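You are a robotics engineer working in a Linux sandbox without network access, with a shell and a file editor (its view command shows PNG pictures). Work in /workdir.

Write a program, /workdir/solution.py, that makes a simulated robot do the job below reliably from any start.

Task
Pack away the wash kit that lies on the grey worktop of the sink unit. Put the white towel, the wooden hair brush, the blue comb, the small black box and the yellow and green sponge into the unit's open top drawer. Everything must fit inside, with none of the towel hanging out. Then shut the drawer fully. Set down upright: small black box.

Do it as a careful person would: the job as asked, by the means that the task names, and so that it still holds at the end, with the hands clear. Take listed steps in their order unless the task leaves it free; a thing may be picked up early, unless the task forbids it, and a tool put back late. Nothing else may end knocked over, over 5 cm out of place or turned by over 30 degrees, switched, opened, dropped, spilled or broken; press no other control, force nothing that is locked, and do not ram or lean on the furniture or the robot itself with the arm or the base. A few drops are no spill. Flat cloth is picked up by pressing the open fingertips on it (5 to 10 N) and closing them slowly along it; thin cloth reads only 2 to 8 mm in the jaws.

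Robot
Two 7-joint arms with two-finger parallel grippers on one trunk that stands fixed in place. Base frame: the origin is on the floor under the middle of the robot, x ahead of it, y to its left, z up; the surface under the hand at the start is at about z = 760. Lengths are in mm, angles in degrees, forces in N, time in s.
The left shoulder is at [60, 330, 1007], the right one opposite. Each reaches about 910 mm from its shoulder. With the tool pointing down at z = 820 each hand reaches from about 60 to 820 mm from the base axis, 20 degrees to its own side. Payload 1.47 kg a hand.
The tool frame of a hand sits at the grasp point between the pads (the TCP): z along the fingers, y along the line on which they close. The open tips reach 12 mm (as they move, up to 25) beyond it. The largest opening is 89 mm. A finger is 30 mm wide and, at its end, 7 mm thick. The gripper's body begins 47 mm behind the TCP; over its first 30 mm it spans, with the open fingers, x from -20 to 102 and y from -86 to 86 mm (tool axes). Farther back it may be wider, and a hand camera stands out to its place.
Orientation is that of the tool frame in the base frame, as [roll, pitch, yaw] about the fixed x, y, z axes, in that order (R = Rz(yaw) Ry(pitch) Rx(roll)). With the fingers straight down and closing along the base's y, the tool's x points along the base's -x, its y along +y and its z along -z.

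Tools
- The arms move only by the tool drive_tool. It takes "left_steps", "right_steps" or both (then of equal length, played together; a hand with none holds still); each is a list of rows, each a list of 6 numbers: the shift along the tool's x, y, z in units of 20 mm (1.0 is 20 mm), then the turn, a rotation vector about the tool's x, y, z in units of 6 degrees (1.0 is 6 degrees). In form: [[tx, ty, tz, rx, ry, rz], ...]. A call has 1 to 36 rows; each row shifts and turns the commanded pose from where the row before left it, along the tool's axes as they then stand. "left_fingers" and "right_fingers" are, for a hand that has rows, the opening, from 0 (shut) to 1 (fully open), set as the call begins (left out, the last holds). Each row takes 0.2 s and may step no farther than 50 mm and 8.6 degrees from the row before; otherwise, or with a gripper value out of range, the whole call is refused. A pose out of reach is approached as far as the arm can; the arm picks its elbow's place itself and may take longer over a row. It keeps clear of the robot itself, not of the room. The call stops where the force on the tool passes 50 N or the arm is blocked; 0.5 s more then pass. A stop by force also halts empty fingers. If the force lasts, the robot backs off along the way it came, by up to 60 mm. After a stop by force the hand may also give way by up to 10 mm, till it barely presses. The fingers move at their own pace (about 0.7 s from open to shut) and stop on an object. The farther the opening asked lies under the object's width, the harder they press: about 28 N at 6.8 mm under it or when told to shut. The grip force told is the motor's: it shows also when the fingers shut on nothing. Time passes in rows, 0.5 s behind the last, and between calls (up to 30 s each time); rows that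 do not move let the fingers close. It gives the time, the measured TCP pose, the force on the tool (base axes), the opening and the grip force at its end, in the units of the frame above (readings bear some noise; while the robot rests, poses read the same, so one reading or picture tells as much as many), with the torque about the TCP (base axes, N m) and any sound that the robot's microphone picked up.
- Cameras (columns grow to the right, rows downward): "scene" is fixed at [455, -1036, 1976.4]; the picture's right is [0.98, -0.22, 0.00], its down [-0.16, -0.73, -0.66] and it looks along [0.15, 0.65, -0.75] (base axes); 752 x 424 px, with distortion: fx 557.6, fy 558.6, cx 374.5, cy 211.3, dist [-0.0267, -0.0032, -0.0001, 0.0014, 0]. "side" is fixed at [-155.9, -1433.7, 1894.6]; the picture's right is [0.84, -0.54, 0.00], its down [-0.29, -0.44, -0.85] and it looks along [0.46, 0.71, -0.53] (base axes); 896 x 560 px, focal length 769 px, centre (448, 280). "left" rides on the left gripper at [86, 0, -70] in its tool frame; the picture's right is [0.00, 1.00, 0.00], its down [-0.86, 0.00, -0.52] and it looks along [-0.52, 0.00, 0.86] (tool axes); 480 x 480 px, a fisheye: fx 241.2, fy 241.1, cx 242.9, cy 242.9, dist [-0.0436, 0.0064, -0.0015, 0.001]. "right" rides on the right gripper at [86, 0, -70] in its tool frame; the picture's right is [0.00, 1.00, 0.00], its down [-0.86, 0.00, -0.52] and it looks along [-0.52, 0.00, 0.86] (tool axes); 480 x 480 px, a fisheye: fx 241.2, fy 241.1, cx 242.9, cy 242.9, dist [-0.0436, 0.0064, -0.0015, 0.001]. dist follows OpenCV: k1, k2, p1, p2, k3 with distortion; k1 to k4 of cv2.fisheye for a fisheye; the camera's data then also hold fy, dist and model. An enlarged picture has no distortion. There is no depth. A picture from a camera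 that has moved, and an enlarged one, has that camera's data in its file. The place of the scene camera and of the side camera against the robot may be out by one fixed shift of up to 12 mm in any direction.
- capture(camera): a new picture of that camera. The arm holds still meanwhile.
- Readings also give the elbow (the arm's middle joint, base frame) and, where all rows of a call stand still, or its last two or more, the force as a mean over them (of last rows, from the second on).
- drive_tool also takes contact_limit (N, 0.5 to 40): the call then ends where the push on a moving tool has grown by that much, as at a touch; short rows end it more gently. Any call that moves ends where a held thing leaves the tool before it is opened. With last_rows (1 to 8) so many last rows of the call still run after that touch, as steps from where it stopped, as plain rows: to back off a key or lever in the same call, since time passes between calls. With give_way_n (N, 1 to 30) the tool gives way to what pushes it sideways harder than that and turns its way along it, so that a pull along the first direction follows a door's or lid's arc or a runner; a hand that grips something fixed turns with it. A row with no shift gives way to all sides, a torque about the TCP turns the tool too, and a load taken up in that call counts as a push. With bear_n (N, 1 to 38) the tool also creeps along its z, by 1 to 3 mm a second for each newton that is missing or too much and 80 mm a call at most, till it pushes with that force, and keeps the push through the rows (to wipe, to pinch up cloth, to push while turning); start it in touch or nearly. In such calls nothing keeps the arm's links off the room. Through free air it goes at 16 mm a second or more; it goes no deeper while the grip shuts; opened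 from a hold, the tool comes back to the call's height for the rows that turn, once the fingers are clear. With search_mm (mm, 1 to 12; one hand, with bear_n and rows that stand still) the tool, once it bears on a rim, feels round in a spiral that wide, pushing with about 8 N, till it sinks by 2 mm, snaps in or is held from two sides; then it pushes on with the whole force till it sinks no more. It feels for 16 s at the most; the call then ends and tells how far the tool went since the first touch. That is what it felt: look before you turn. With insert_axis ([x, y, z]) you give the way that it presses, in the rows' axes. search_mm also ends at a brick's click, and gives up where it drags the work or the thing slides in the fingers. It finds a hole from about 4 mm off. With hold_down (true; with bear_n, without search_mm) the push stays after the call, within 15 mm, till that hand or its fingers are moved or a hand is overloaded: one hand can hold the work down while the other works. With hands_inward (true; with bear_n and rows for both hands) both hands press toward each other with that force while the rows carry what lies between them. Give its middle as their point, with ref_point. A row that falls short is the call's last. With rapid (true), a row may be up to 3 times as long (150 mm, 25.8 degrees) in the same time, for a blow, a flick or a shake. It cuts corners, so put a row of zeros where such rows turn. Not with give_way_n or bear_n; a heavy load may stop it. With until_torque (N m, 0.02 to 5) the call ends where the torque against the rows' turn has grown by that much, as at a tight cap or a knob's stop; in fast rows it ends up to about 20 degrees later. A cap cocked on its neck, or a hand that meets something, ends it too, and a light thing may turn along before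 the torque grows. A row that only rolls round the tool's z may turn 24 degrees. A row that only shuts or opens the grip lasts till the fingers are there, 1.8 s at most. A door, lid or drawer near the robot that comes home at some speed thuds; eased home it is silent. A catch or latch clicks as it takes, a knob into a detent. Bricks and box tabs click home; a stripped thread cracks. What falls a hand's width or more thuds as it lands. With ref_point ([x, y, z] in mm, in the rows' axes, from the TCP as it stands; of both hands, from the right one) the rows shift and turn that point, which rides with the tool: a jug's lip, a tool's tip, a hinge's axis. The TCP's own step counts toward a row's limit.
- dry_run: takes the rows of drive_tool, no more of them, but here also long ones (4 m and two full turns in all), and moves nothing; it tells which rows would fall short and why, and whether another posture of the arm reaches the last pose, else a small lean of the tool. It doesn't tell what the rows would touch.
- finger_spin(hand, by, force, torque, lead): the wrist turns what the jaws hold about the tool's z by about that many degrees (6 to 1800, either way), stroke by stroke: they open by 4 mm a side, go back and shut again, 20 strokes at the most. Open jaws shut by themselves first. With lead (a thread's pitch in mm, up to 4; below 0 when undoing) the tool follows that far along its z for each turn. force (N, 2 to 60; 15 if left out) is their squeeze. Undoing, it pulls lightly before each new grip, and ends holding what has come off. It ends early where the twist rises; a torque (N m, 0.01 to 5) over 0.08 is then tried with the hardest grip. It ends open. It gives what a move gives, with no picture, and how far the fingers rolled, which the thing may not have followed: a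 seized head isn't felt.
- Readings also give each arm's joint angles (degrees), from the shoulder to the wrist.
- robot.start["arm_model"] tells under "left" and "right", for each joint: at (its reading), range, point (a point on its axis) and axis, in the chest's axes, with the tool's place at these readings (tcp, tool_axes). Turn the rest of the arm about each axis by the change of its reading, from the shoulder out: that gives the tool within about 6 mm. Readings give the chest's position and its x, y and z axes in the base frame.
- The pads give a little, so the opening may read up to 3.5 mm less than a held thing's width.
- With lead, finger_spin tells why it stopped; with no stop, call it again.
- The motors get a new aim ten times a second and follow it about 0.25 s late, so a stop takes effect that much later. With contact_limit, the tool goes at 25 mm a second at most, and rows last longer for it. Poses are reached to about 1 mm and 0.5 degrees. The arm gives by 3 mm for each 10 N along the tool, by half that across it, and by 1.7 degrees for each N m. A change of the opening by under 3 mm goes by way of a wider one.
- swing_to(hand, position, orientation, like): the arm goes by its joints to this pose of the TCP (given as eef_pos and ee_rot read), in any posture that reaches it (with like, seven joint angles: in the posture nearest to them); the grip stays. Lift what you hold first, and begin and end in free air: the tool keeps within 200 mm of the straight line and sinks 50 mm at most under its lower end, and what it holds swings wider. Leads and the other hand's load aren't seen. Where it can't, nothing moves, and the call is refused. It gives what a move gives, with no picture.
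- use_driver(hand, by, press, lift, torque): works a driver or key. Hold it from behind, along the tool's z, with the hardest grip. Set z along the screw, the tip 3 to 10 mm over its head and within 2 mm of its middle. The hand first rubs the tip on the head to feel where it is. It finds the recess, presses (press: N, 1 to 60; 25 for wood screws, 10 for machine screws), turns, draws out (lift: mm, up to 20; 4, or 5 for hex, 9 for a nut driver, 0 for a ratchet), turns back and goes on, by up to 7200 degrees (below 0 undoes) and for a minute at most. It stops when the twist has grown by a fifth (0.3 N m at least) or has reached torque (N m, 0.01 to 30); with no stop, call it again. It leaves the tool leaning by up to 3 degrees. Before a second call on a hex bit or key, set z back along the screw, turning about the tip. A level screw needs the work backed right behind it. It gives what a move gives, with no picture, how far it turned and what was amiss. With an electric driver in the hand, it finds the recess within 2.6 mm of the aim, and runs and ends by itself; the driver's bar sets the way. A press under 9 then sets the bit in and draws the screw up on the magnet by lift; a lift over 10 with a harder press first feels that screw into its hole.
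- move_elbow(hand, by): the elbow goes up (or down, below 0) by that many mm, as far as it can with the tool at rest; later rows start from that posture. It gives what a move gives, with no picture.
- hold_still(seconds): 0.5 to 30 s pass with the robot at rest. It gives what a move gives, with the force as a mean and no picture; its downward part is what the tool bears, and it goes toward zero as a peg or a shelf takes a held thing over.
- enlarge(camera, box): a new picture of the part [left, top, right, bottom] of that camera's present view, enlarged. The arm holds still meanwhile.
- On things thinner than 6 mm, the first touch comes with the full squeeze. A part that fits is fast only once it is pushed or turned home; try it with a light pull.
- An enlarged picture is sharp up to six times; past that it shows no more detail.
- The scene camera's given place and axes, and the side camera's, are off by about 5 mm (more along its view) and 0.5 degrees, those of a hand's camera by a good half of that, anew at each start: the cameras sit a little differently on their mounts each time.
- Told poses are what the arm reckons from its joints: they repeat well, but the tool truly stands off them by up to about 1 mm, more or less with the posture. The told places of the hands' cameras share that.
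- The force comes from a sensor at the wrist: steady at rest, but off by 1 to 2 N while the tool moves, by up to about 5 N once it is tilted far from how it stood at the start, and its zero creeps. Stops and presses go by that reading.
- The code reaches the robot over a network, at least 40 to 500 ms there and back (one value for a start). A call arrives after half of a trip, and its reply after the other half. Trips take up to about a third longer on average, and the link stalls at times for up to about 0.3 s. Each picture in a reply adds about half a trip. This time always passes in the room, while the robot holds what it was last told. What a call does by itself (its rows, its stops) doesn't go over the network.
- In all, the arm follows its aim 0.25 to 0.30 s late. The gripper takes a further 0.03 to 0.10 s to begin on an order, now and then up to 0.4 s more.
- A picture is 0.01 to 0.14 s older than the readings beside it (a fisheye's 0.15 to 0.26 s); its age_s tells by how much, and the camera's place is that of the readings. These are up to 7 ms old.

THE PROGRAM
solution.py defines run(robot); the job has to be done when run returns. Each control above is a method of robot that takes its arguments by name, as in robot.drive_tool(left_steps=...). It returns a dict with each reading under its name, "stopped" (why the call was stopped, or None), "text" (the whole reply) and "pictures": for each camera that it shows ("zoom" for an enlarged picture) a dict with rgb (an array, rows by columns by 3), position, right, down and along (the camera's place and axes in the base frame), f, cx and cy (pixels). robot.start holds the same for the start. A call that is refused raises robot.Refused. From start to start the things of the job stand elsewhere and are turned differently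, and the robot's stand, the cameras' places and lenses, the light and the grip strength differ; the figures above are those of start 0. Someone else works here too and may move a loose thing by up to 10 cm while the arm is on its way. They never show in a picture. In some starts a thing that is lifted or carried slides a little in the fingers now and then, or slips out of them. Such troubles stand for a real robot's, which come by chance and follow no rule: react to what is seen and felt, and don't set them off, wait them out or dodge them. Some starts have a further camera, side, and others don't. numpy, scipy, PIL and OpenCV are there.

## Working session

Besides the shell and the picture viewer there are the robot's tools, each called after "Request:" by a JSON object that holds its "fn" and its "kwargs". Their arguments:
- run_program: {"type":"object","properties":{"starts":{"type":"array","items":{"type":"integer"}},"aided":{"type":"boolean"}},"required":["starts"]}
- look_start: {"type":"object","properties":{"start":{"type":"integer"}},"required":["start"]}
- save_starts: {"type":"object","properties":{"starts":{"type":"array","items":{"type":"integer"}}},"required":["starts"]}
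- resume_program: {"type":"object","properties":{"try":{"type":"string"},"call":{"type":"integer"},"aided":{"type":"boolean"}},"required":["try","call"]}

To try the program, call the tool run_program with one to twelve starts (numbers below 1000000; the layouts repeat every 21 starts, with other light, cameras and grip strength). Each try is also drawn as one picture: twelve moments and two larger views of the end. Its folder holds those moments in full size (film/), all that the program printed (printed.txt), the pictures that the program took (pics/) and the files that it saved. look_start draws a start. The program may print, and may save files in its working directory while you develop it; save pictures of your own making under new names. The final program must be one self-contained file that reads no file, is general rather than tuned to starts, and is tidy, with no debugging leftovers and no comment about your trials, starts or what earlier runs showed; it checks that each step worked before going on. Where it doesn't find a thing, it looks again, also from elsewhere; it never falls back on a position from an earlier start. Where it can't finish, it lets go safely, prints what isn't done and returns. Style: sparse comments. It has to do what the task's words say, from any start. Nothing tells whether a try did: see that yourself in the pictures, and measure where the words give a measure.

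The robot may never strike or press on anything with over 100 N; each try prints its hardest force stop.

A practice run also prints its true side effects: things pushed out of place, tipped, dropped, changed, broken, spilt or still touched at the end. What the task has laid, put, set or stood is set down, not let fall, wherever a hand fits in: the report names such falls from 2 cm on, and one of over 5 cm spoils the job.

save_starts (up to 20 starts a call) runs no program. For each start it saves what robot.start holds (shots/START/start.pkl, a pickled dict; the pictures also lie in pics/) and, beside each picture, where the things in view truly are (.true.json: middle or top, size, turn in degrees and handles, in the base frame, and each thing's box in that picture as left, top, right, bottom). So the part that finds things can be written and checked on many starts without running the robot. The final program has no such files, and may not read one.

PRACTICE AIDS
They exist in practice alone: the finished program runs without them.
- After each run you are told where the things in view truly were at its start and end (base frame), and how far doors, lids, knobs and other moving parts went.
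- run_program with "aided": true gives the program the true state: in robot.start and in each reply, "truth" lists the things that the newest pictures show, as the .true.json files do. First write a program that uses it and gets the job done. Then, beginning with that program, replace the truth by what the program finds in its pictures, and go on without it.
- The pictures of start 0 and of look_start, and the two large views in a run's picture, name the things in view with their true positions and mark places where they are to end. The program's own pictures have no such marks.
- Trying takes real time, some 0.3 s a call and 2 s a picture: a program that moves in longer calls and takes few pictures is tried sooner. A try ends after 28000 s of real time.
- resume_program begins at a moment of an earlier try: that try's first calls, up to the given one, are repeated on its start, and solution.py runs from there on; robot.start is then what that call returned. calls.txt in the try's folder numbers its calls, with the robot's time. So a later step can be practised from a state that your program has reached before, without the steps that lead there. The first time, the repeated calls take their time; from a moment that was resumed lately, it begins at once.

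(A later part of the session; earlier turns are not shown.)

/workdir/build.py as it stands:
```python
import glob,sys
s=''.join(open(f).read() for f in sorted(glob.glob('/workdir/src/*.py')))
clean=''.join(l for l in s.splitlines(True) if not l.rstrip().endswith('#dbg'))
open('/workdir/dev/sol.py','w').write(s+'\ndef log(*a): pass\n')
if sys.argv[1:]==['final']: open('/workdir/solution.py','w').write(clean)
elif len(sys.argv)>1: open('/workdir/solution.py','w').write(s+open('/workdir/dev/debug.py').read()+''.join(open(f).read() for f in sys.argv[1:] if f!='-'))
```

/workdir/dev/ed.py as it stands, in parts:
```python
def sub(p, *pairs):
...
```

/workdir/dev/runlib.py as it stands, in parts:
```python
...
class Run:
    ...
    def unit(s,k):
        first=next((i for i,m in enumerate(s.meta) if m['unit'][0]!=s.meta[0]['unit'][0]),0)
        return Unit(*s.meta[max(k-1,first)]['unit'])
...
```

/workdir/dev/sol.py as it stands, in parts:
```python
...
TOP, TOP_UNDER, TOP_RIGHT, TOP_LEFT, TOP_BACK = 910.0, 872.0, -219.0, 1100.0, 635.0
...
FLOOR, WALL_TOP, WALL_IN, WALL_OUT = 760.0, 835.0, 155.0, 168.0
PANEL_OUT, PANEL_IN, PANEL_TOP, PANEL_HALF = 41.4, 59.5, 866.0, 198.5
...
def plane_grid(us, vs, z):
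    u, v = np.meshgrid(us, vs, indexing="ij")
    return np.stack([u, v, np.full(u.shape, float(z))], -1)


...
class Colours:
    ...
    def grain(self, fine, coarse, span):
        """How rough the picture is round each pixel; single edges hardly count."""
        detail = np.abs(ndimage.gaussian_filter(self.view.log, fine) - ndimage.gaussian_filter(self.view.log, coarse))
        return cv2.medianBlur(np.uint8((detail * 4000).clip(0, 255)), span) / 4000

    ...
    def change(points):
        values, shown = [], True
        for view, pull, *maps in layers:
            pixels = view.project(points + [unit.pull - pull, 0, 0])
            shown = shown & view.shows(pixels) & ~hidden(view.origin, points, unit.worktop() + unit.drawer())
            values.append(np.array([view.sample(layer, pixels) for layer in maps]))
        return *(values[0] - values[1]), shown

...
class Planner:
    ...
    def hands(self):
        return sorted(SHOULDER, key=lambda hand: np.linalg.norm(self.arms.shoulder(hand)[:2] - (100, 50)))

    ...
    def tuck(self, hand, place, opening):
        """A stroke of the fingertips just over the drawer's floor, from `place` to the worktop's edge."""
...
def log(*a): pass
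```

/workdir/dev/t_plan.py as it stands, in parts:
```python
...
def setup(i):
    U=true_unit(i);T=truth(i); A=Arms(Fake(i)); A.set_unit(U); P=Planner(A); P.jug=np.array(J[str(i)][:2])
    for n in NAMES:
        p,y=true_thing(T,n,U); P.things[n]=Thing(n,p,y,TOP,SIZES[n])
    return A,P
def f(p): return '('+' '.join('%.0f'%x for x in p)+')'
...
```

```bash
cd /workdir && cat src/40_things.py; cat dev/debug.py; cat dev/v1.py; cat dev/L
```

```text
SIZES = {"brush": (92.0, 49.0, 37.0), "comb": (175.0, 40.0, 4.0), "box": (34.0, 30.0, 40.0), "sponge": (90.0, 60.0, 32.0)}
ROUNDING = {"brush": 21.0, "comb": 2.0, "box": 1.0, "sponge": 8.0}
BRISTLES, HANDLE_LENGTH, HANDLE_WIDTH = 15.0, 92.0, 16.0


@dataclass
class Thing:
    """A rigid thing. For the brush, place and size are its head's, and the handle points against `yaw`."""
    name: str
    place: np.ndarray
    yaw: float
    base: float
    size: tuple
    error: float = 0.0

    @property
    def in_drawer(self):
        return self.base < TOP - 30

    @property
    def upright(self):
        return self.size[2] == SIZES[self.name][2]

    @property
    def stowed(self):
        return self.in_drawer and (self.upright or self.name != "box")

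    def moved(self, place, yaw, base):
        return Thing(self.name, np.array(place, float), yaw, base, self.size)

    def world(self, points):
        return points @ turn_z(self.yaw).T + [*self.place, self.base]

    def blocks(self):
        half = np.array(self.size) / 2
        blocks = [((0, 0, half[2]), half, min(ROUNDING[self.name], half[1]))]
        if self.name == "brush":
            blocks.append(((-half[0] - HANDLE_LENGTH / 2, 0, half[2]), (HANDLE_LENGTH / 2, HANDLE_WIDTH / 2, half[2]), 0))
        return [(*self.world(np.array(centre)), *half, self.yaw, radius) for centre, half, radius in blocks]

    def rim(self, z, inset=0.0):
        """Points round the main part at this height, in the thing's own axes."""
        radius = min(ROUNDING[self.name], self.size[1] / 2)
        arcs = [(np.array(self.size[:2]) / 2 - radius) * np.sign(heading(q + 45)) + (radius - inset) * heading(q + a)
                for q in (0, 90, 180, 270) for a in (0, 22, 45, 68, 90)]
        return np.c_[arcs, np.full(len(arcs), z)]

    def coloured_part(self):
        if self.name == "brush":
            return np.vstack([self.rim(BRISTLES + 2), self.rim(self.size[2] - 6), self.rim(self.size[2], 6)])
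        return np.vstack([self.rim(0), self.rim(self.size[2])])

    def footprint(self):
        """Points that cover the thing as seen from above, in its own axes."""
        half = np.array(self.size[:2]) / 2
        points = plane_grid(*[np.linspace(-h, h, int(h / 11) + 2) for h in half], 0).reshape(-1, 3)
        if self.name == "brush":
            handle = plane_grid(-half[0] - np.linspace(15, HANDLE_LENGTH, 5), [-HANDLE_WIDTH / 2, HANDLE_WIDTH / 2], 0)
            points = np.vstack([points, handle.reshape(-1, 3)])
        return points


class Colours:
    """White-balanced colour ratios of a picture, and the pixels that look at the worktop or into the drawer."""

    def __init__(self, view, unit):
        self.view, self.unit = view, unit
        rgb = np.log(cv2.GaussianBlur(view.rgb, (0, 0), 0.7) + 6)
        self.bright = rgb.mean(2)
        self.rays = view.rays(np.stack(np.indices(view.log.shape)[::-1], -1))
        top, rim = view.on_plane(self.rays, TOP + 15), view.on_plane(self.rays, WALL_TOP)
        self.on_top = (top[..., 0] > -25) & (top[..., 0] < TOP_BACK) & (top[..., 1] > TOP_RIGHT - 25) & (top[..., 1] < 470)
        inside = (rim[..., 0] > INNER_FRONT - unit.pull - 25) & (top[..., 0] < 0) & (np.abs(rim[..., 1]) < WALL_OUT + 15)
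        self.area = (self.on_top | inside) & view.clear
        grey = self.area & (self.bright > np.log(45))
        rgb -= np.median((rgb - self.bright[..., None])[grey], 0) if grey.any() else 0
        self.red, self.green, self.blue = np.moveaxis(rgb, -1, 0)
        self.tint = rgb.max(2) - rgb.min(2)

    def grain(self, fine, coarse, span):
        """How rough the picture is round each pixel; single edges hardly count."""
        detail = np.abs(ndimage.gaussian_filter(self.view.log, fine) - ndimage.gaussian_filter(self.view.log, coarse))
        return cv2.medianBlur(np.uint8((detail * 4000).clip(0, 255)), span) / 4000

    def mask(self, name):
        red, green, blue = self.red, self.green, self.blue
        if name == "comb":
            mask = (blue - red > 0.24) & (blue - green > 0.1)
        elif name == "brush":
            mask = (red - green > 0.22) & (red - blue > 0.36)
        elif name == "sponge":
            mask = (green - blue > 0.2) & (green - red > 0.2) | (green - blue > 0.4) & (red - green < 0.27)
        else:
            level = cv2.resize(np.uint8(np.exp(self.bright).clip(0, 255)), None, fx=0.25, fy=0.25)
            span = 2 * int(self.view.focal[0] / 14) + 1
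            level = cv2.morphologyEx(cv2.medianBlur(level, 3), cv2.MORPH_CLOSE, np.ones((span, span), np.uint8))
            level = cv2.resize(cv2.blur(level, (5, 5)), self.view.size)
            mask = (np.exp(self.bright) < 0.55 * level) & (self.tint < 0.35)
        mask = np.uint8(mask & self.area & (self.bright > np.log(14) if name != "box" else True))
        if name == "box":
            return cv2.morphologyEx(mask, cv2.MORPH_OPEN, np.ones((3, 3), np.uint8))
        mask = cv2.morphologyEx(mask, cv2.MORPH_CLOSE, np.ones((5, 5), np.uint8))
        return cv2.morphologyEx(mask, cv2.MORPH_OPEN, np.ones((3, 3), np.uint8))

    def covered(self, thing, grow):
        mask = np.zeros(self.bright.shape, np.uint8)
        for u, v, z, *half, yaw, _ in thing.blocks():
            half = np.array(half) + grow
            points = plane_grid(np.linspace(-1, 1, 5), [-1, 1], 0).reshape(-1, 3)
            points = np.vstack([points + [0, 0, 1], points - [0, 0, 1]]) * half @ turn_z(yaw).T + [u, v, z]
            cv2.fillConvexPoly(mask, cv2.convexHull(np.int32(self.view.project(points).clip(-9e3, 9e3))), 1)
        return mask > 0

    def confirms(self, thing):
        """Whether the thing still shows where it is expected."""
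        if thing.name == "box":
            seen = self._match_box(thing.world(np.array([0, 0, 20])) - self.view.origin, [thing.size])
            if seen and seen.error < 5:
                return np.linalg.norm(seen.place - thing.place) < 9
        half = np.array(thing.size[:2]) / 2 - 7
        pixels = self.view.project(thing.world(plane_grid(*[np.linspace(-h, h, 9) for h in half], thing.size[2])))
        shown = self.view.shows(pixels)
        return shown.sum() < 10 or self.view.sample(self.mask(thing.name), pixels)[shown].mean() > 0.6

    def find(self, name, known):
        """The best fit of the thing's shape to a blob of its colour, or None."""
        mask = self.mask(name)
        if name == "box":
            for other in known.keys() - {"box"}:
                mask[self.covered(known[other], 1)] = 0
        contours = cv2.findContours(mask, cv2.RETR_EXTERNAL, cv2.CHAIN_APPROX_NONE)[0]
        outlines = [c[:, 0] for c in sorted(contours, key=cv2.contourArea)[-8:] if len(c) > 12]
        if name == "box":
            blobs = [self.rays[outline[:, 1], outline[:, 0]] for outline in outlines]
            ways = [rays.mean(0) for rays in blobs if 12 < self._spread(rays) < 55]
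            ways += [known["box"].world(np.array([0, 0, 20])) - self.view.origin] if "box" in known else []
            fits = [self._match_box(way, resting_shapes(name)) for way in ways]
        else:
            cut = cv2.dilate(np.uint8(~self.area), np.ones((5, 5), np.uint8), borderValue=1) > 0
            fits = [self._fit(name, outline, cut) for outline in outlines]
        return min((fit for fit in fits if fit and fit.error < 6), key=lambda fit: fit.error, default=None)

    def _spread(self, rays):
        return np.linalg.norm(rays - rays.mean(0), axis=1).max() * np.linalg.norm(self._facing(rays.mean(0), 20)[2] - self.view.origin)

    def _facing(self, way, height):
        """The surface that this line of sight meets, the point at that height over it, and two axes across the line."""
        ahead = way / np.linalg.norm(way)
        base = TOP if self.view.on_plane(ahead, TOP + height)[0] > -12 else FLOOR
        side = np.cross(ahead, self.view.axes[1])
        side /= np.linalg.norm(side)
        return ahead, base, self.view.on_plane(ahead, base + height), np.array([side, np.cross(ahead, side)])

    def _match_box(self, way, shapes, cell=0.8, half=75):
        """Lay the box's outline on the sharp steps round this line of sight."""
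        view = self.view
        ahead, base, middle, plane = self._facing(way, 20)
        distance = np.linalg.norm(middle - view.origin)
        pixel = distance / view.focal[0]
        pixels = view.project(middle + plane_grid(*[np.arange(-half, half + 1) * cell] * 2, 0)[..., :2] @ plane)
        if ahead[2] > -0.4 or not view.shows(pixels[half, half][None])[0]:
            return None
        light = view.sample(ndimage.gaussian_filter(view.log, max(0.4 * cell / pixel, 0.4)), pixels)
        slope = np.stack([ndimage.gaussian_filter(light, max(0.4 * pixel / cell, 0.7), order=k) for k in ((1, 0), (0, 1))], -1)
        shown = np.float32(view.shows(pixels))
        slope *= shown[..., None] / np.hypot(np.linalg.norm(slope, axis=-1), 0.06 * cell / max(pixel, cell))[..., None]

        def outline(shape, u, v, yaw):
            rays = corners(np.multiply(shape, (-0.5, -0.5, 0)), np.multiply(shape, (0.5, 0.5, 1))) @ turn_z(yaw).T + [u, v, base] - view.origin
            hull = cv2.convexHull(np.float32(rays @ plane.T / (rays @ ahead)[:, None] * distance / cell + half))[:, 0]
            sides = np.roll(hull, -1, 0) - hull
            points = hull + sides * np.linspace(0.04, 0.96, 24)[:, None, None]
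            normals = np.broadcast_to(sides[:, ::-1] * [1, -1] / (24 * np.linalg.norm(sides, axis=1).sum()), points.shape)
            return points.reshape(-1, 2), normals.reshape(-1, 2)

        def misfit(p, shape):
            points, normals = outline(shape, *p)
            match = sum(ndimage.map_coordinates(slope[..., k], points.T, order=1) @ normals[:, k] for k in (0, 1))
            share = ndimage.map_coordinates(shown, points.T, order=1) @ np.linalg.norm(normals, axis=1)
            return 1 - match / (0.25 + 0.75 * share)

        fits = []
        for shape in shapes:
            starts = []
            for yaw in range(0, 180, 6):
                points, normals = outline(shape, *middle[:2], yaw)
                stencil = np.zeros((2 * half - 59, 2 * half - 59, 2), np.float32)
                np.add.at(stencil, tuple(np.round(points - 30).astype(int).clip(0, len(stencil) - 1).T), normals)
                _, score, _, (col, row) = cv2.minMaxLoc(cv2.matchTemplate(np.float32(slope), stencil, cv2.TM_CCORR))
                place = view.on_plane(middle + (np.array([row, col]) - 30) * cell @ plane - view.origin, middle[2])
                starts.append((score, *place[:2], yaw))
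            for _, *start in sorted(starts)[-3:]:
                simplex = np.vstack([start, start + np.diag([1.0, 1.0, 3.0])])
                fit = minimize(misfit, start, (shape,), "Nelder-Mead", options={"initial_simplex": simplex, "xatol": 0.1, "fatol": 1e-3})
                error = 0.6 * pixel + 10 * fit.fun + (0.4 + 0.6 * pixel) * (shape != SIZES["box"])
                fits.append(Thing("box", fit.x[:2], fit.x[2], base, shape, error))
        best = min(fits, key=lambda fit: fit.error)
        self.dbg = [round(float(min(f.error for f in fits if f.size == sh)), 1) for sh in shapes]  #dbg
        points = outline(best.size, *best.place, best.yaw)[0]
        inner, outer = ((points.mean(0) + (points - points.mean(0)) * k).T for k in (0.75, 1.4))
        around = ndimage.map_coordinates(light, outer, order=1)[ndimage.map_coordinates(shown, outer, order=1) > 0.9]
        dark = len(around) and np.percentile(around, 30) - np.percentile(ndimage.map_coordinates(light, inner, order=1), 15) > 0.3
        return best if dark and self._rests(best, base) else None

    def _rests(self, thing, base):
        return self.unit.support((min(thing.place[0], -1) if base == FLOOR else thing.place[0], thing.place[1])) == base

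    def _fit(self, name, outline, cut):
        view, size = self.view, SIZES[name]
        rays = self.rays[outline[:, 1], outline[:, 0]]
        is_cut = cut[outline[:, 1], outline[:, 0]]
        ahead, base, middle, plane = self._facing(rays.mean(0), size[2] / 2)
        distance = np.linalg.norm(middle - view.origin)
        ways = np.array([heading(a) for a in range(0, 360, 10)])

        def flat(vectors):
            return vectors @ plane.T / (vectors @ ahead)[:, None] * distance

        seen = flat(rays)
        area = cv2.contourArea(np.float32(seen))
        usual = size[0] * size[1] * -ahead[2] + size[2] * np.sqrt(size[0] * size[1] * (1 - ahead[2] ** 2))
        if not 0.25 * usual < area < 1.9 * usual or ahead[2] > -0.4:
            return None
        extent = seen @ ways.T
        open_ended = ((extent > extent.max(0) - 1.0) & is_cut[:, None]).mean(0) > 0.3 * (extent > extent.max(0) - 1.0).mean(0)
        extent = extent.max(0)
        (_, _, angle), best = cv2.minAreaRect(np.float32(view.on_plane(rays, middle[2])[:, :2])), None
        pixel = distance / view.focal[0]
        for shape in resting_shapes(name):
            thing = Thing(name, middle[:2], 0.0, base, shape)
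            points = thing.coloured_part()

            def misses(p):
                world = points @ turn_z(p[2]).T + [p[0], p[1], base + p[4]]
                miss = (flat(world - view.origin) @ ways.T).max(0) + p[3] - extent
                return np.r_[np.where(open_ended, np.minimum(miss, 0), miss), p[3] / pixel, p[4] / (0.2 if base == TOP else 4),
                             (p[:2] - middle[:2]) / 200]

            for yaw in (angle, angle + 90):
                fit = least_squares(misses, [*middle[:2], yaw, 0, 0], loss="soft_l1", max_nfev=25)
                error = np.sqrt(np.mean(fit.fun[:len(ways)] ** 2)) + 0.6 * pixel + 4 * open_ended.mean()
                error += 0.15 * (shape[2] != size[2]) + 0.3 * abs(fit.x[3])
                if best is None or error < best.error:
                    best = Thing(name, fit.x[:2], fit.x[2], base + max(fit.x[4], 0), shape, error)
        if not self._rests(best, base):
            return None
        if name == "brush":
            self._aim_handle(best)
        return best

    def _aim_handle(self, brush):
        """Turn the brush so that its dark handle lies behind the head."""
        along = -brush.size[0] / 2 - np.linspace(10, HANDLE_LENGTH - 8, 14)
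        strips = plane_grid(along, [-17, -3, 0, 3, 17], brush.size[2] - 8)
        scores = {}
        for yaw in brush.yaw + np.r_[np.arange(-14, 15), np.arange(166, 195)]:
            pixels = self.view.project(brush.moved(brush.place, yaw, brush.base).world(strips))
            light = self.view.sample(self.bright, pixels)
            dark = (light[:, [0, 4]].mean(1) - light[:, 1:4].mean(1)) * self.view.shows(pixels).all(1)
            scores[yaw] = dark.clip(-0.3, 1.2).mean()
        yaw = max(scores, key=scores.get)
        if scores[yaw] > 0.15:
            brush.yaw = yaw
        else:
            brush.error += 2.5


def resting_shapes(name):
    a, b, c = SIZES[name]
    return {"box": [(a, b, c), (c, a, b), (c, b, a)], "sponge": [(a, b, c), (a, c, b)]}.get(name, [(a, b, c)])


def find_jug(scenes):
    """The clear jug shows as a faint green cone against the worktop and the wall."""
    grid = plane_grid(np.arange(60, TOP_BACK - 45, 8.0), np.arange(TOP_RIGHT + 50, 400, 8.0), TOP)
    total = np.zeros(grid.shape[:2])
    for scene in scenes:
        view = scene.view
        green = cv2.GaussianBlur(scene.green - scene.red, (0, 0), 1.2)
        usable = view.clear & (scene.tint < 0.16) & (scene.bright > np.log(45))
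        usable = ndimage.binary_erosion(usable, iterations=3)
        towards = view.origin - grid
        for height, angle in [(h, a) for h in (10, 35, 60, 85, 110, 135) for a in (-90, 90)] + [(0, a) for a in (-45, 0, 45)]:
            way = np.radians(bearing(towards) + angle)
            way = np.stack([np.cos(way), np.sin(way), 0 * way], -1)
            radius = np.interp(height, [0, JUG_HEIGHT], [JUG_FOOT, JUG_RIM])
            inner, outer = (view.project(grid + [0, 0, height] + way * (radius + d)) for d in (-13, 13))
            step = (view.sample(green, inner) - view.sample(green, outer)).clip(-0.05, 0.05)
            total += step * (view.sample(usable, inner) > 0.99) * (view.sample(usable, outer) > 0.99) / 15
    total = ndimage.gaussian_filter(total, 1)
    best = np.unravel_index(np.argmax(total), total.shape)
    return grid[best][:2], total[best]


import pickle as _pickle
_JOB = None
def _fmt(x):
    if isinstance(x, (float, np.floating)): return "%.0f" % x if abs(x) >= 10 else "%.1f" % x
    if isinstance(x, (list, tuple, np.ndarray)): return "(" + " ".join(_fmt(y) for y in x) + ")"
    return str(x)
def log(*a):
    print("%5.1f" % _JOB.arms.reading.get("clock", 0), *map(_fmt, a), file=open("log.txt", "a"))
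_PICS = []
def log_start(job):
    global _JOB
    _JOB = job
    take = job.arms.picture
    def picture(camera, box=None):
        view = take(camera, box)
        u = job.arms.unit
        _PICS.append(dict(camera=camera, width=job.arms.width(camera) if camera in SHOULDER else None, clock=job.arms.reading.get("clock"),
                          unit=u and (u.x, u.y, u.yaw, u.pull, u.mounts), truth=getattr(job.arms, "shot", {}).get("truth")))
        _pickle.dump(_PICS, open("pics.pkl", "wb"))
        return view
    job.arms.picture = picture
_NAMES = {'brush': 'wooden hair brush', 'comb': 'comb', 'box': 'small black box', 'sponge': 'sponge'}
def log_seen(job, seen):
    T = {t["name"]: t for t in getattr(job.arms, "shot", {}).get("truth") or []}
    out = []
    for n, f in seen.items():
        s = "%s%s%s e%.1f" % (n, _fmt([*f.place, f.yaw]), "" if f.upright else "!", f.error)
        t = T.get(_NAMES[n])
        if t:
            c = job.arms.unit.point(t["centre"])
            if n == "sponge":
                k = np.array(t["corners"])[:, :2]; y = bearing(max((k[1] - k[0], k[2] - k[1]), key=np.linalg.norm))
            else: y = t["yaw"] + (90 if n == "box" else 0)
            y -= job.arms.unit.yaw
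            d = f.place - c[:2] - (45.5 * heading(y) if n == "brush" else 0)
            s += " d(%.0f %.0f %.0f)" % (*d, wrap(f.yaw - y, {"brush": 360, "box": 90}.get(n, 180)))
        out.append(s)
    log("seen#%d" % len(_PICS), " | ".join(out))
def log_held(job, move, thing):
    if "truth" not in job.arms.robot.start or not job.holds(move, thing): return
    job.arms.picture(move.hand)
    t = [t for t in job.arms.shot["truth"] if t["name"] == _NAMES[thing.name]]
    if not t: return log("held ?", thing.name)
    p = job.arms.measured(move.hand); t = t[0]
    was = (thing.world(np.array([-45.5 * (thing.name == "brush"), 0, thing.size[2] / 2])) - move.grasp[:3]) @ tool_axes(move.grasp)
    log("held", thing.name, (job.arms.unit.point(t["centre"]) - p[:3]) @ tool_axes(p) - was, "tilt", t.get("tilt"))
from runlib import *
def over(sc,pts,z,label):
    im=bgr(sc.view)
    if len(pts):
        for x,y in np.int32(sc.view.project(np.c_[pts,np.full(len(pts),z)]))[::3]:
            if 0<=x<480 and 0<=y<480: im[y,x]=(0,0,255)
    im=cv2.resize(im[:400],(480,400),interpolation=cv2.INTER_AREA); cv2.putText(im,label,(3,16),0,.55,(0,255,255),2)
    return im
ims=[]
for a in sys.argv[2:]:
    r,k=a.split('/'); R=Run(r); k=int(k); sc=R.scene(k)
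    if sc.view.model: p=towel_on_worktop(sc); z=TOP+3
    else: p,o=towel_in_drawer(sc,R.scene(2)); z=FLOOR+2; a+=' over%d'%len(o)
    ims.append(over(sc,p,z,'%s %.0f'%(a,len(p)*9e-3)))
mont(ims,'../pics/m.png',int(sys.argv[1]))
#!/bin/bash
# L run.start : the log without routine lines
f=$(ls -d /workdir/runs/$(printf %03d ${1%.*})_start${1#*.})
grep -v -E " (reach|rim) " $f/log.txt | cut -c1-${2:-190}
```

```bash
cd /workdir/dev && ./L 12.5 200; echo; ./L 12.17 200
```

```text
  0.0 unit (602 65 45 350) 391 83
  0.0 park right 1
 27.9 unit (604 68 45 351) 692 82 (12 9.0 -15 2.2 -2.3 -2.6)
 27.9 jug (436 263) 68 ((420 255) (388 -169))
 27.9 seen#4 brush(53 -74 90) e2.2 d(-0 -2 -4) | box(128 85 112) e1.2 d(-2 1 -1)
 27.9 seen#4 brush(50 -76 98) e3.1 d(-4 -5 4) | comb(270 89 128) e3.1 d(-2 -1 -0) | box(128 83 114) e2.4 d(-2 -0 1) | sponge(125 312 32) e2.6 d(-3 -0 0)
 27.9 seen#4 brush(52 -73 96) e3.8 d(-2 -1 2) | comb(269 90 -52) e4.6 d(-3 -1 -0)
 27.9 towel patch 59 96
 37.0 pinch (282 -73 939 -53 30 0.0) (282 -73 1172 -53 50 0.0)
 37.0 towel patch 57 100
 46.1 lower -2.0 (-0.4 -0.1 1.5) 62 stopped in row 9 (left hand): the force on the tool changed by as much
 62.0 pinched (281 -77 940 -53 31 -0.1) 72 (-0.6 -0.5 8.0)
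 77.1 towel carried (-69 0.2 813 -0.2 35 0.2) 72 (-1.3 -0.3 1.9) None
 84.8 towel left 0.0
 88.6 heap 20 ((-185 -76) (22 68)) 32

  0.0 unit (604 68 45 350) 302 70
  0.0 park right 1
 25.4 unit (606 69 45 350) 592 74 (3.0 12 -5.8 2.9 1.6 -2.4)
 25.4 jug (508 255) 55 ((508 255) (388 -169))
 25.4 seen#4 
 25.4 seen#4 brush(267 54 5.5) e3.2 d(-3 -2 -3) | box(386 138 122) e1.6 d(-1 -1 -1) | sponge(221 305 2.6) e2.0 d(-0 0 -0)
 25.4 seen#4 brush(268 55 11) e2.7 d(-2 -0 3)
 25.4 towel patch 59 96
 32.1 pinch (282 -73 939 -53 30 0.0) (282 -73 1172 -53 50 0.0)
 32.1 towel patch 64 99
 40.3 lower -0.7 (-0.1 -0.0 1.4) 62 stopped in row 9 (left hand): the force on the tool changed by as much
 49.8 pinched (282 -75 941 -53 30 -0.3) 53 (-0.1 0.2 8.7)
 64.2 towel carried (-70 0.0 813 -0.3 35 0.1) 53 (-0.6 -0.0 1.5) None
 71.2 towel left 0.0
 74.3 heap 20 ((-181 -88) (14 71)) 60
 76.9 pinch (-87 0.2 784 -78 0.0 0.0) (-87 0.2 1260 -78 20 0.0)
 82.5 approach stopped (0.1 -0.8 20 -0.1 -0.0 0.2) (-0.6 0.4 3.1)
 83.8 lower 18 (-0.6 0.8 3.9) 62 stopped in row 3 (left hand): the force on the tool changed by as much
 93.8 pinched (-85 -3.2 804 -78 0.6 0.4) 160 (0.3 0.4 6.9)
109.3 towel carried (-70 -0.7 813 -20 35 -0.2) 139 (-0.9 0.7 2.8) None
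115.9 towel left 0.0
118.6 heap 18 ((-151 -94) (17 59)) 60
121.3 pinch (-71 -22 784 -53 0.0 0.0) (-71 -22 1249 -53 25 0.0)
126.3 approach stopped (-1.4 -0.1 30 -0.3 0.1 0.0) (-1.1 -0.8 0.0)
127.7 lower 22 (-0.4 -0.1 0.8) 62 stopped in row 4 (left hand): the force on the tool changed by as much
137.0 pinched (-73 -24 804 -52 0.5 0.2) 189 (-3.3 2.5 7.1)
151.6 towel carried (-69 -0.6 813 -20 35 0.0) 168 (-0.5 -0.6 2.4) None
158.4 towel patch 0.0 False
158.4 towel left 0.0
161.5 heap 17 ((-136 -79) (50 62)) 60
```

```bash
cd /workdir/dev && for s in 4 5 6 8 11 12 13 17 19; do echo == $s; grep -E " (rim|heap|tucked) " ../runs/012_start$s/log.txt | cut -c1-120; done; ls ../runs/012_start5/pics ../runs/012_start17/pics
```

```text
== 4
 76.3 rim (-1.3 0.2 1.7 3.5) 2.3
 76.3 rim (-1.1 0.9 3.0 4.3) -2.3
 76.3 rim (-1.6 0.9 2.3 2.9) 2.4
 76.3 heap 20 ((-185 -73) (19 68)) 0
 91.5 tucked (-35 11 788 -0.2 50 0.4) (-1.0 0.4 -0.5) None
 97.8 rim (-1.8 -0.3 2.0 4.0) -1.8
 97.8 rim (-0.9 1.5 3.3 5.0) -15
 97.8 rim (-1.8 0.5 2.8 3.6) -2.5
 97.8 heap 16 ((-62 -85) (52 83)) 0
== 5
 88.6 rim (0.2 2.4 3.7 4.9) -7.0
 88.6 rim (-2.0 0.0 1.4 2.6) -13
 88.6 rim (15 21 24 25) -5.7
 88.6 heap 20 ((-185 -76) (22 68)) 32
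== 6
 71.2 rim (-2.5 -0.7 1.0 2.0) 1.5
 71.2 rim (-2.1 0.2 2.5 3.8) -3.4
 71.2 rim (-1.2 -0.2 1.1 2.7) 1.1
 71.2 heap 19 ((-196 -73) (20 62)) 0
 86.3 tucked (-34 9.3 790 0.0 50 0.0) (1.1 0.4 2.4) None
 92.4 rim (-0.9 0.4 2.3 4.3) 1.6
 92.4 rim (-2.0 0.7 3.6 6.8) -7.4
 92.4 rim (0.2 1.1 2.3 3.9) 3.0
 92.4 heap 14 ((-64 -91) (53 68)) 0
== 8
 77.6 rim (-2.1 -0.3 1.8 3.3) -4.0
 77.6 rim (-2.5 1.0 3.0 5.3) -11
 77.6 rim (-2.1 0.2 2.7 3.4) -4.9
 77.6 heap 22 ((-197 -67) (28 86)) 0
 94.0 tucked (-36 16 788 0.0 50 0.2) (-0.1 0.5 0.1) None
100.8 rim (-0.1 2.1 3.4 6.1) -9.5
100.8 rim (-3.5 0.3 4.8 10) -22
100.8 rim (-0.4 1.5 4.2 6.5) -8.6
100.8 heap 17 ((-89 -76) (52 71)) 0
115.4 tucked (-35 32 788 0.1 50 0.1) (0.2 0.4 -0.1) None
122.1 rim (0.4 2.5 4.4 5.4) -8.2
122.1 rim (-3.1 1.4 5.6 10) -19
122.1 rim (0.2 2.1 4.0 5.2) -7.1
122.1 heap 16 ((-80 -79) (52 71)) 0
136.1 tucked (-35 34 788 0.0 50 0.4) (-0.0 0.7 0.2) None
142.8 rim (0.3 2.4 4.3 5.5) -11
142.8 rim (-3.6 1.8 8.4 14) -10
142.8 rim (0.7 3.3 5.0 6.0) -10
142.8 heap 15 ((-77 -79) (52 71)) 0
== 11
 79.0 rim (-0.6 2.5 4.4 5.6) -0.6
 79.0 rim (-2.5 -0.4 3.0 7.0) -5.8
 79.0 rim (-0.0 1.5 3.0 5.5) 1.2
 79.0 heap 17 ((-202 -82) (11 56)) 0
== 12
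 78.4 rim (-0.9 0.9 2.1 5.3) 7.2
 78.4 rim (-1.1 0.1 1.5 2.7) 8.9
 78.4 rim (-63 -0.3 3.4 9.2) 3.1
 78.4 heap 25 ((-208 -100) (-10 80)) 0
== 13
 76.5 rim (-1.4 0.4 1.8 5.0) 0.3
 76.5 rim (-1.6 -0.2 1.0 2.1) -0.9
 76.5 rim (-1.8 0.4 5.3 8.9) -8.6
 76.5 heap 20 ((-164 -79) (-14 80)) 0
 89.4 tucked (-69 7.8 788 0.3 35 0.1) (0.6 0.4 0.1) None
 94.5 rim (-1.1 0.7 2.1 2.7) -3.6
 94.5 rim (-2.0 0.1 2.1 3.1) -4.4
 94.5 rim (-1.9 0.8 5.0 7.2) -7.5
 94.5 heap 19 ((-89 -73) (52 92)) 0
105.7 tucked (-69 28 788 0.2 35 0.1) (0.3 0.2 0.0) None
110.8 rim (-1.0 0.9 2.5 3.0) -6.5
110.8 rim (-1.8 -0.4 1.6 3.2) -6.9
110.8 rim (-1.3 0.9 7.5 9.4) -14
110.8 heap 18 ((-83 -73) (52 92)) 0
122.0 tucked (-68 38 787 0.5 35 -0.3) (0.3 0.2 0.0) None
127.5 rim (-0.9 0.8 2.1 2.9) 1.7
127.5 rim (-1.4 0.5 1.9 2.9) 0.1
127.5 rim (-2.4 1.5 6.6 12) -7.9
127.5 heap 18 ((-83 -70) (52 92)) 0
== 17
 74.3 rim (-2.3 0.7 3.2 7.5) -11
 74.3 rim (-3.0 -0.2 4.0 8.1) -14
 74.3 rim (28 35 40 42) -9.7
 74.3 heap 20 ((-181 -88) (14 71)) 60
118.6 rim (-3.4 0.5 2.7 4.2) -9.3
118.6 rim (-2.5 0.4 3.5 6.9) -14
118.6 rim (29 35 40 42) -8.5
118.6 heap 18 ((-151 -94) (17 59)) 60
161.5 rim (-1.9 0.9 3.6 6.5) -11
161.5 rim (-4.6 -0.3 3.4 5.6) -21
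161.5 rim (28 35 39 42) -9.2
161.5 heap 17 ((-136 -79) (50 62)) 60
== 19
 78.0 rim (-3.3 1.0 5.6 8.6) -0.3
 78.0 rim (-2.1 1.1 4.6 7.9) 0.2
 78.0 rim (-0.9 2.5 6.6 11) -3.4
 78.0 heap 19 ((-167 -91) (-14 71)) 0
 90.7 tucked (-71 -6.6 789 0.1 35 0.0) (0.9 0.7 0.5) None
 95.9 rim (-2.7 1.6 4.9 8.3) -4.6
 95.9 rim (-2.0 1.5 5.9 7.9) -4.8
 95.9 rim (-2.7 1.8 5.2 8.7) -5.9
 95.9 heap 18 ((-86 -88) (52 74)) 0
106.8 tucked (-70 -1.1 789 0.2 34 0.0) (0.9 0.8 0.3) None
112.1 rim (-1.9 1.8 5.5 8.3) -5.0
112.1 rim (-2.8 1.1 4.2 8.4) -4.3
112.1 rim (-2.3 1.1 4.6 8.7) -6.7
112.1 heap 16 ((-80 -88) (52 74)) 0
123.0 tucked (-69 5.1 789 0.1 35 0.2) (0.6 0.8 -0.1) None
128.0 rim (-0.5 2.4 5.6 7.7) -6.0
128.0 rim (-1.8 0.9 4.8 7.7) -5.7
128.0 rim (-2.3 2.3 5.4 8.2) -5.9
128.0 heap 16 ((-74 -88) (52 74)) 0
../runs/012_start17/pics:
000_left.json
000_left.png
000_right.json
000_right.png
000_scene.json
000_scene.png
000_side.json
000_side.png
007_left.json
007_left.png
009_zoom.json
009_zoom.png
012_left.json
012_left.png
016_left.json
016_left.png
020_left.json
020_left.png
044_left.json
044_left.png
047_zoom.json
047_zoom.png
074_left.json
074_left.png
077_zoom.json
077_zoom.png
102_left.json
102_left.png
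106_zoom.json
106_zoom.png

../runs/012_start5/pics:
000_left.json
000_left.png
000_right.json
000_right.png
000_scene.json
000_scene.png
000_side.json
000_side.png
008_left.json
008_left.png
009_zoom.json
009_zoom.png
012_left.json
012_left.png
016_left.json
016_left.png
020_left.json
020_left.png
045_left.json
045_left.png
048_zoom.json
048_zoom.png
```

```bash
cd /workdir && python3 -c "
import cv2,numpy as np
fs=['runs/012_start5/pics/009_zoom.png','runs/012_start5/pics/048_zoom.png','runs/012_start17/pics/009_zoom.png','runs/012_start17/pics/047_zoom.png','runs/012_start12/pics/'+sorted([f for f in __import__('os').listdir('runs/012_start12/pics') if f.endswith('zoom.png')])[0],'runs/012_start12/pics/'+sorted([f for f in __import__('os').listdir('runs/012_start12/pics') if f.endswith('zoom.png')])[1]]
ims=[cv2.resize(cv2.imread(f),(480,480)) for f in fs]
cv2.imwrite('pics/m.png',np.vstack([np.hstack(ims[0::2]),np.hstack(ims[1::2])]))
"
```

```text
(no output)
```

View /workdir/pics/m.png

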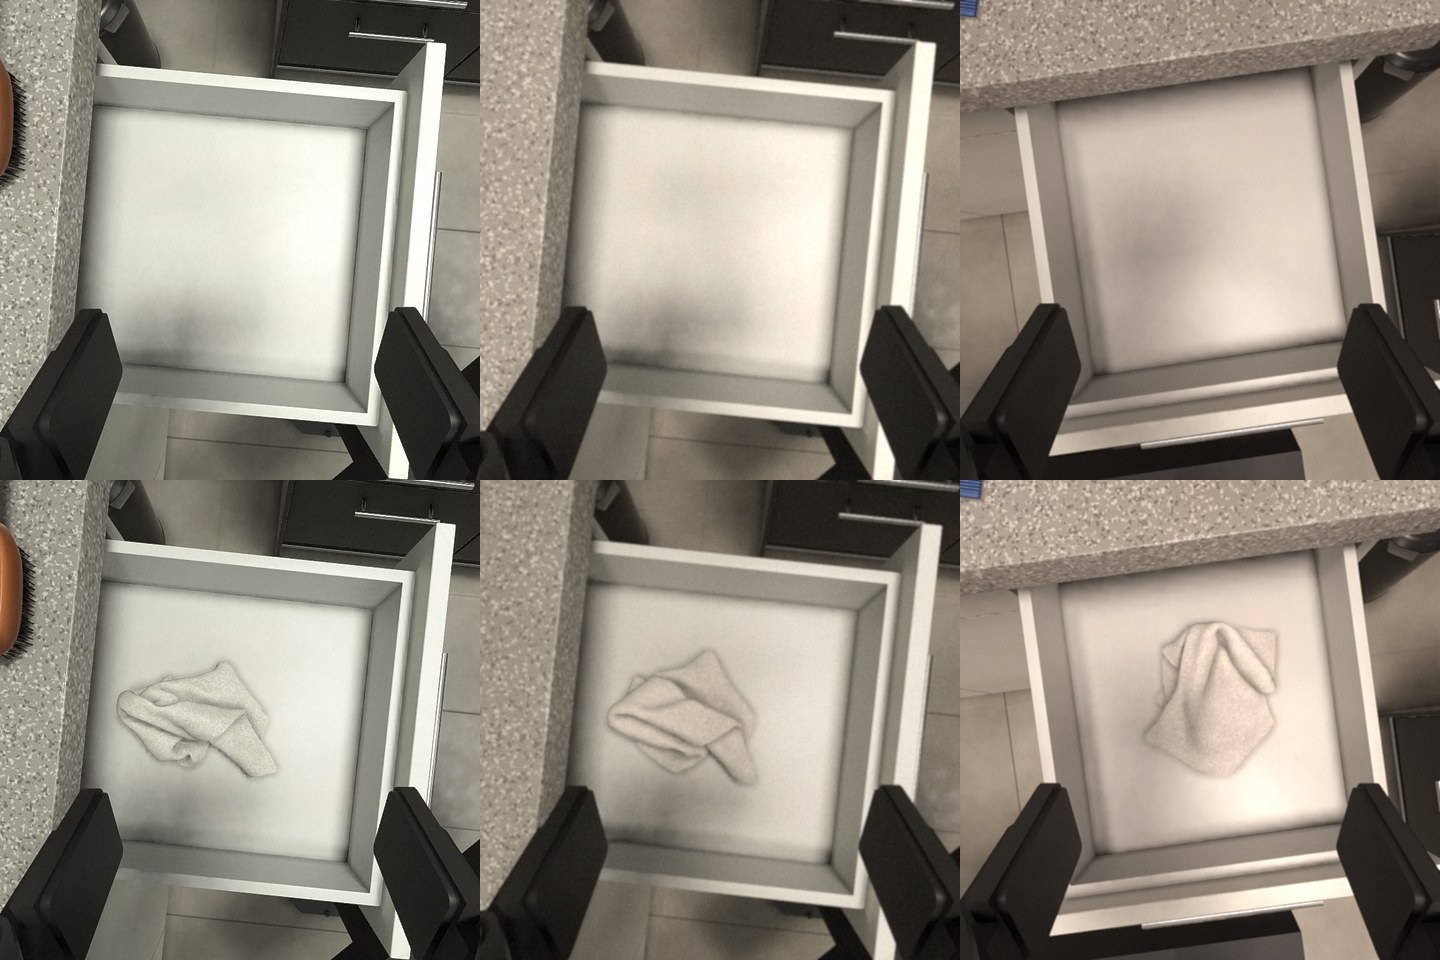

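```bash
cd /workdir/dev && cat ed.py && python3 - <<'E'
from ed import sub
sub('40',("        return self.base < TOP - 30\n","        return bool(self.base < TOP - 30)\n"))
sub('45',(("    layers = [(s.view","    def change(points):"),'''    layers = [(s.view, s.unit.pull, ndimage.gaussian_filter(s.red - s.blue, 2.0), np.log(s.grain(0.7, 1.6, 11) + 0.001),
               ndimage.gaussian_filter(s.bright, 1.5)) for s in (scene, empty)]

'''),
(("    wall, us, vs =","    return grid[patch]"),'''    if patch.sum() * cell ** 2 < 600:
        return np.zeros((0, 2)), False
    heap = grid[patch][:, :2]
    wall, us, vs = (WALL_IN + WALL_OUT) / 2, np.arange(front, -12, cell), np.arange(-WALL_IN, WALL_IN, cell)
    rims = [plane_grid(us, [side * wall], WALL_TOP + 2).reshape(-1, 3) for side in (-1, 1)]
    rims.append(plane_grid([(PANEL_OUT + PANEL_IN) / 2 - unit.pull], vs, PANEL_TOP + 2).reshape(-1, 3))
    over = False
    for rim in rims:
        warmer, _, lighter, shown = change(rim)
        near = cKDTree(heap).query(rim[:, :2])[0] < 55
        over |= ndimage.binary_opening(near & shown & ((warmer - cast > 0.02) | (lighter < -0.45)), np.ones(4)).any()
        log("rim", np.percentile((warmer - cast)[shown], [10, 50, 90, 100]) * 1000 if shown.any() else None, shown.any() and lighter[shown].min() * 100, near.sum())  #dbg
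'''),
("    return grid[patch][:, :2] if patch.sum() * cell ** 2 > 600 else np.zeros((0, 2)), over\n","    return heap, over\n"),
("and points of its rim with anything on them.","and whether it lies over the rim."))
sub('70',("self.plan.heap.max(0)], len(over))","self.plan.heap.max(0)], over)"),("return scene, len(over) > 0","return scene, over"),
("self.plan.heap[:, 0] < -68]","self.plan.heap[:, 0] < -90]"),("weights=-60 - ahead[:, 0]","weights=-80 - ahead[:, 0]"))
sub('60',("((-8, 50), (-45, 35)), (25, 10, 0))","((-8, 50), (-45, 35)), (25, 10, 0, -15))"))
E
sed -i "s/a+=' over%d'%len(o)/a+=' over%d'%o/" v1.py; cd .. && python3 build.py && cat dev/t_plan2.py | head -60
```

```text
def sub(p, *pairs):
    import glob
    p=glob.glob('/workdir/src/'+p+'*')[0]; s=open(p).read()
    for a,b in pairs:
        if isinstance(a,tuple):
            i=s.index(a[0]); j=s.index(a[1],i) if a[1] else len(s); s=s[:i]+b+s[j:]
        else:
            assert s.count(a)==1, (s.count(a),a)
            s=s.replace(a,b)
    open(p,'w').write(s)
from t_plan import *
for i in map(int,sys.argv[1:]):
    A,P=setup(i); h=P.hands[0]; t=time.time()
    pts=plane_grid(np.arange(129,462,3.),np.arange(-200,-25,3.),0).reshape(-1,3)[:,:2]
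    m=next(P.pinches(h,pts,TOP),None)
    print(i,h,'pinch',f(m.grasp) if m else None,[f(p) for p in m.path] if m else '', '%.1fs'%(time.time()-t))
    for pl in ((-160,0),(-200,90),(-240,-120)):
        r=P.tuck(h,pl,55); print('   tuck',(f(r[1][0]),f(r[1][-1])) if r else None,end='')
    print()
    for h in P.hands:
        t=time.time(); r=P.pushes(h); print('   push',h,len(r),[(f(p),round(s)) for p,s in r[:3]],'%.1fs'%(time.time()-t))
    A.unit.pull=100
    for h in P.hands:
        t=time.time(); r=P.pushes(h); print('   push2',h,len(r),[(f(p),round(s)) for p,s in r[:3]],'%.1fs'%(time.time()-t))
```

```bash
cd /workdir/dev && cat t_plan.py | head -40; python3 - <<'E'
from t_plan import *
for i in (11,12,3):
    A,P=setup(i); h=P.hands[0]
    for pl in ((-200,0),(-217,-10),(-223,-10),(-240,0),(-255,0)):
        r=P.tuck(h,pl,56); print(i,pl,'   tuck',(f(r[1][0]),f(r[1][-1])) if r else None)
E
```

```text
from sol import *
import pickle,json,sys,time
from camlib import truth
from t_things import true_unit,true_thing,NAMES
J=json.load(open('jugs.json'))
class Fake:
    Refused=Exception
    def __init__(s,i): s.start=pickle.load(open(f'../shots/{i}/start.pkl','rb'))
    def dry_run(s,**k): return {'text':'ok'}
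def setup(i):
    U=true_unit(i);T=truth(i); A=Arms(Fake(i)); A.set_unit(U); P=Planner(A); P.jug=np.array(J[str(i)][:2])
    for n in NAMES:
        p,y=true_thing(T,n,U); P.things[n]=Thing(n,p,y,TOP,SIZES[n])
    return A,P
def f(p): return '('+' '.join('%.0f'%x for x in p)+')'
def pack(A,P,out):
    ok=True
    for n in NAMES:
        fetched=False
        for k in range(3):
            t=time.time(); m=P.move_for(P.things[n],not fetched)
            if not m: out.append(f'   {n} NO MOVE {f(P.things[n].place)} {P.things[n].yaw:.0f} {time.time()-t:.1f}s'); ok=False; break
            r=P.route(m.hand,m.hover,m.opening)
            out.append(f'   {n} {m.hand} {f(m.grasp[:5])} o{m.opening:.0f} s{A.stretch(m.hand,m.grasp)[0]:.0f} j{P.gap(m.hand,m.grasp,m.opening,P.jug_blocks())[0]:.0f} h{m.path[0][2]-m.grasp[2]:.0f} -> {f(m.path[-1][:5])} s{A.stretch(m.hand,m.path[-1])[0]:.0f} {"" if m.goal.in_drawer else "FETCH"} route {len(r) if r else "NONE"} {time.time()-t:.1f}s')
            P.things[n]=m.goal; A.aim[m.hand]=m.path[-2]+[0,0,60,0,0,0]; fetched=True
            if m.goal.in_drawer: break
    return ok
if __name__=='__main__':
  for i in map(int,sys.argv[1:]):
    A,P=setup(i); out=[]
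    print(i,[ (h,len(P.route(h,P.park(h),OPEN) or [])) for h in P.hands],[f(next(P.viewpoints(P.hands[0],t,d,o),[])) for t,d,o in (((-130,0,780),390,0),((220,200,910),380,20),((280,-60,910),380,-20))])
    A.aim[P.hands[0]]=next(P.viewpoints(P.hands[0],(-130,0,780),390))
    pack(A,P,out); print('\n'.join(out))
11 (-200, 0)    tuck ('(-215 0 785 0 0 0)', '(-34 0 789 0 50 0)')
11 (-217, -10)    tuck ('(-226 -10 788 0 -15 0)', '(-34 -10 789 0 50 0)')
11 (-223, -10)    tuck ('(-232 -10 788 0 -15 0)', '(-34 -10 789 0 50 0)')
11 (-240, 0)    tuck ('(-249 0 788 0 -15 0)', '(-34 0 789 0 50 0)')
11 (-255, 0)    tuck None
12 (-200, 0)    tuck ('(-215 0 785 0 0 0)', '(-70 0 789 0 35 0)')
12 (-217, -10)    tuck ('(-226 -10 788 0 -15 0)', '(-70 -10 789 0 35 0)')
12 (-223, -10)    tuck ('(-232 -10 788 0 -15 0)', '(-70 -10 789 0 35 0)')
12 (-240, 0)    tuck ('(-249 0 788 0 -15 0)', '(-70 0 789 0 35 0)')
12 (-255, 0)    tuck None
3 (-200, 0)    tuck ('(-215 0 785 0 0 0)', '(-34 0 789 0 50 0)')
3 (-217, -10)    tuck ('(-226 -10 788 0 -15 0)', '(-34 -10 789 0 50 0)')
3 (-223, -10)    tuck ('(-232 -10 788 0 -15 0)', '(-34 -10 789 0 50 0)')
3 (-240, 0)    tuck ('(-249 0 788 0 -15 0)', '(-34 0 789 0 50 0)')
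3 (-255, 0)    tuck None
```

```bash
cd /workdir && python3 build.py - && python3 -m pyflakes solution.py 2>/dev/null | head
```

```text
(no output)
```

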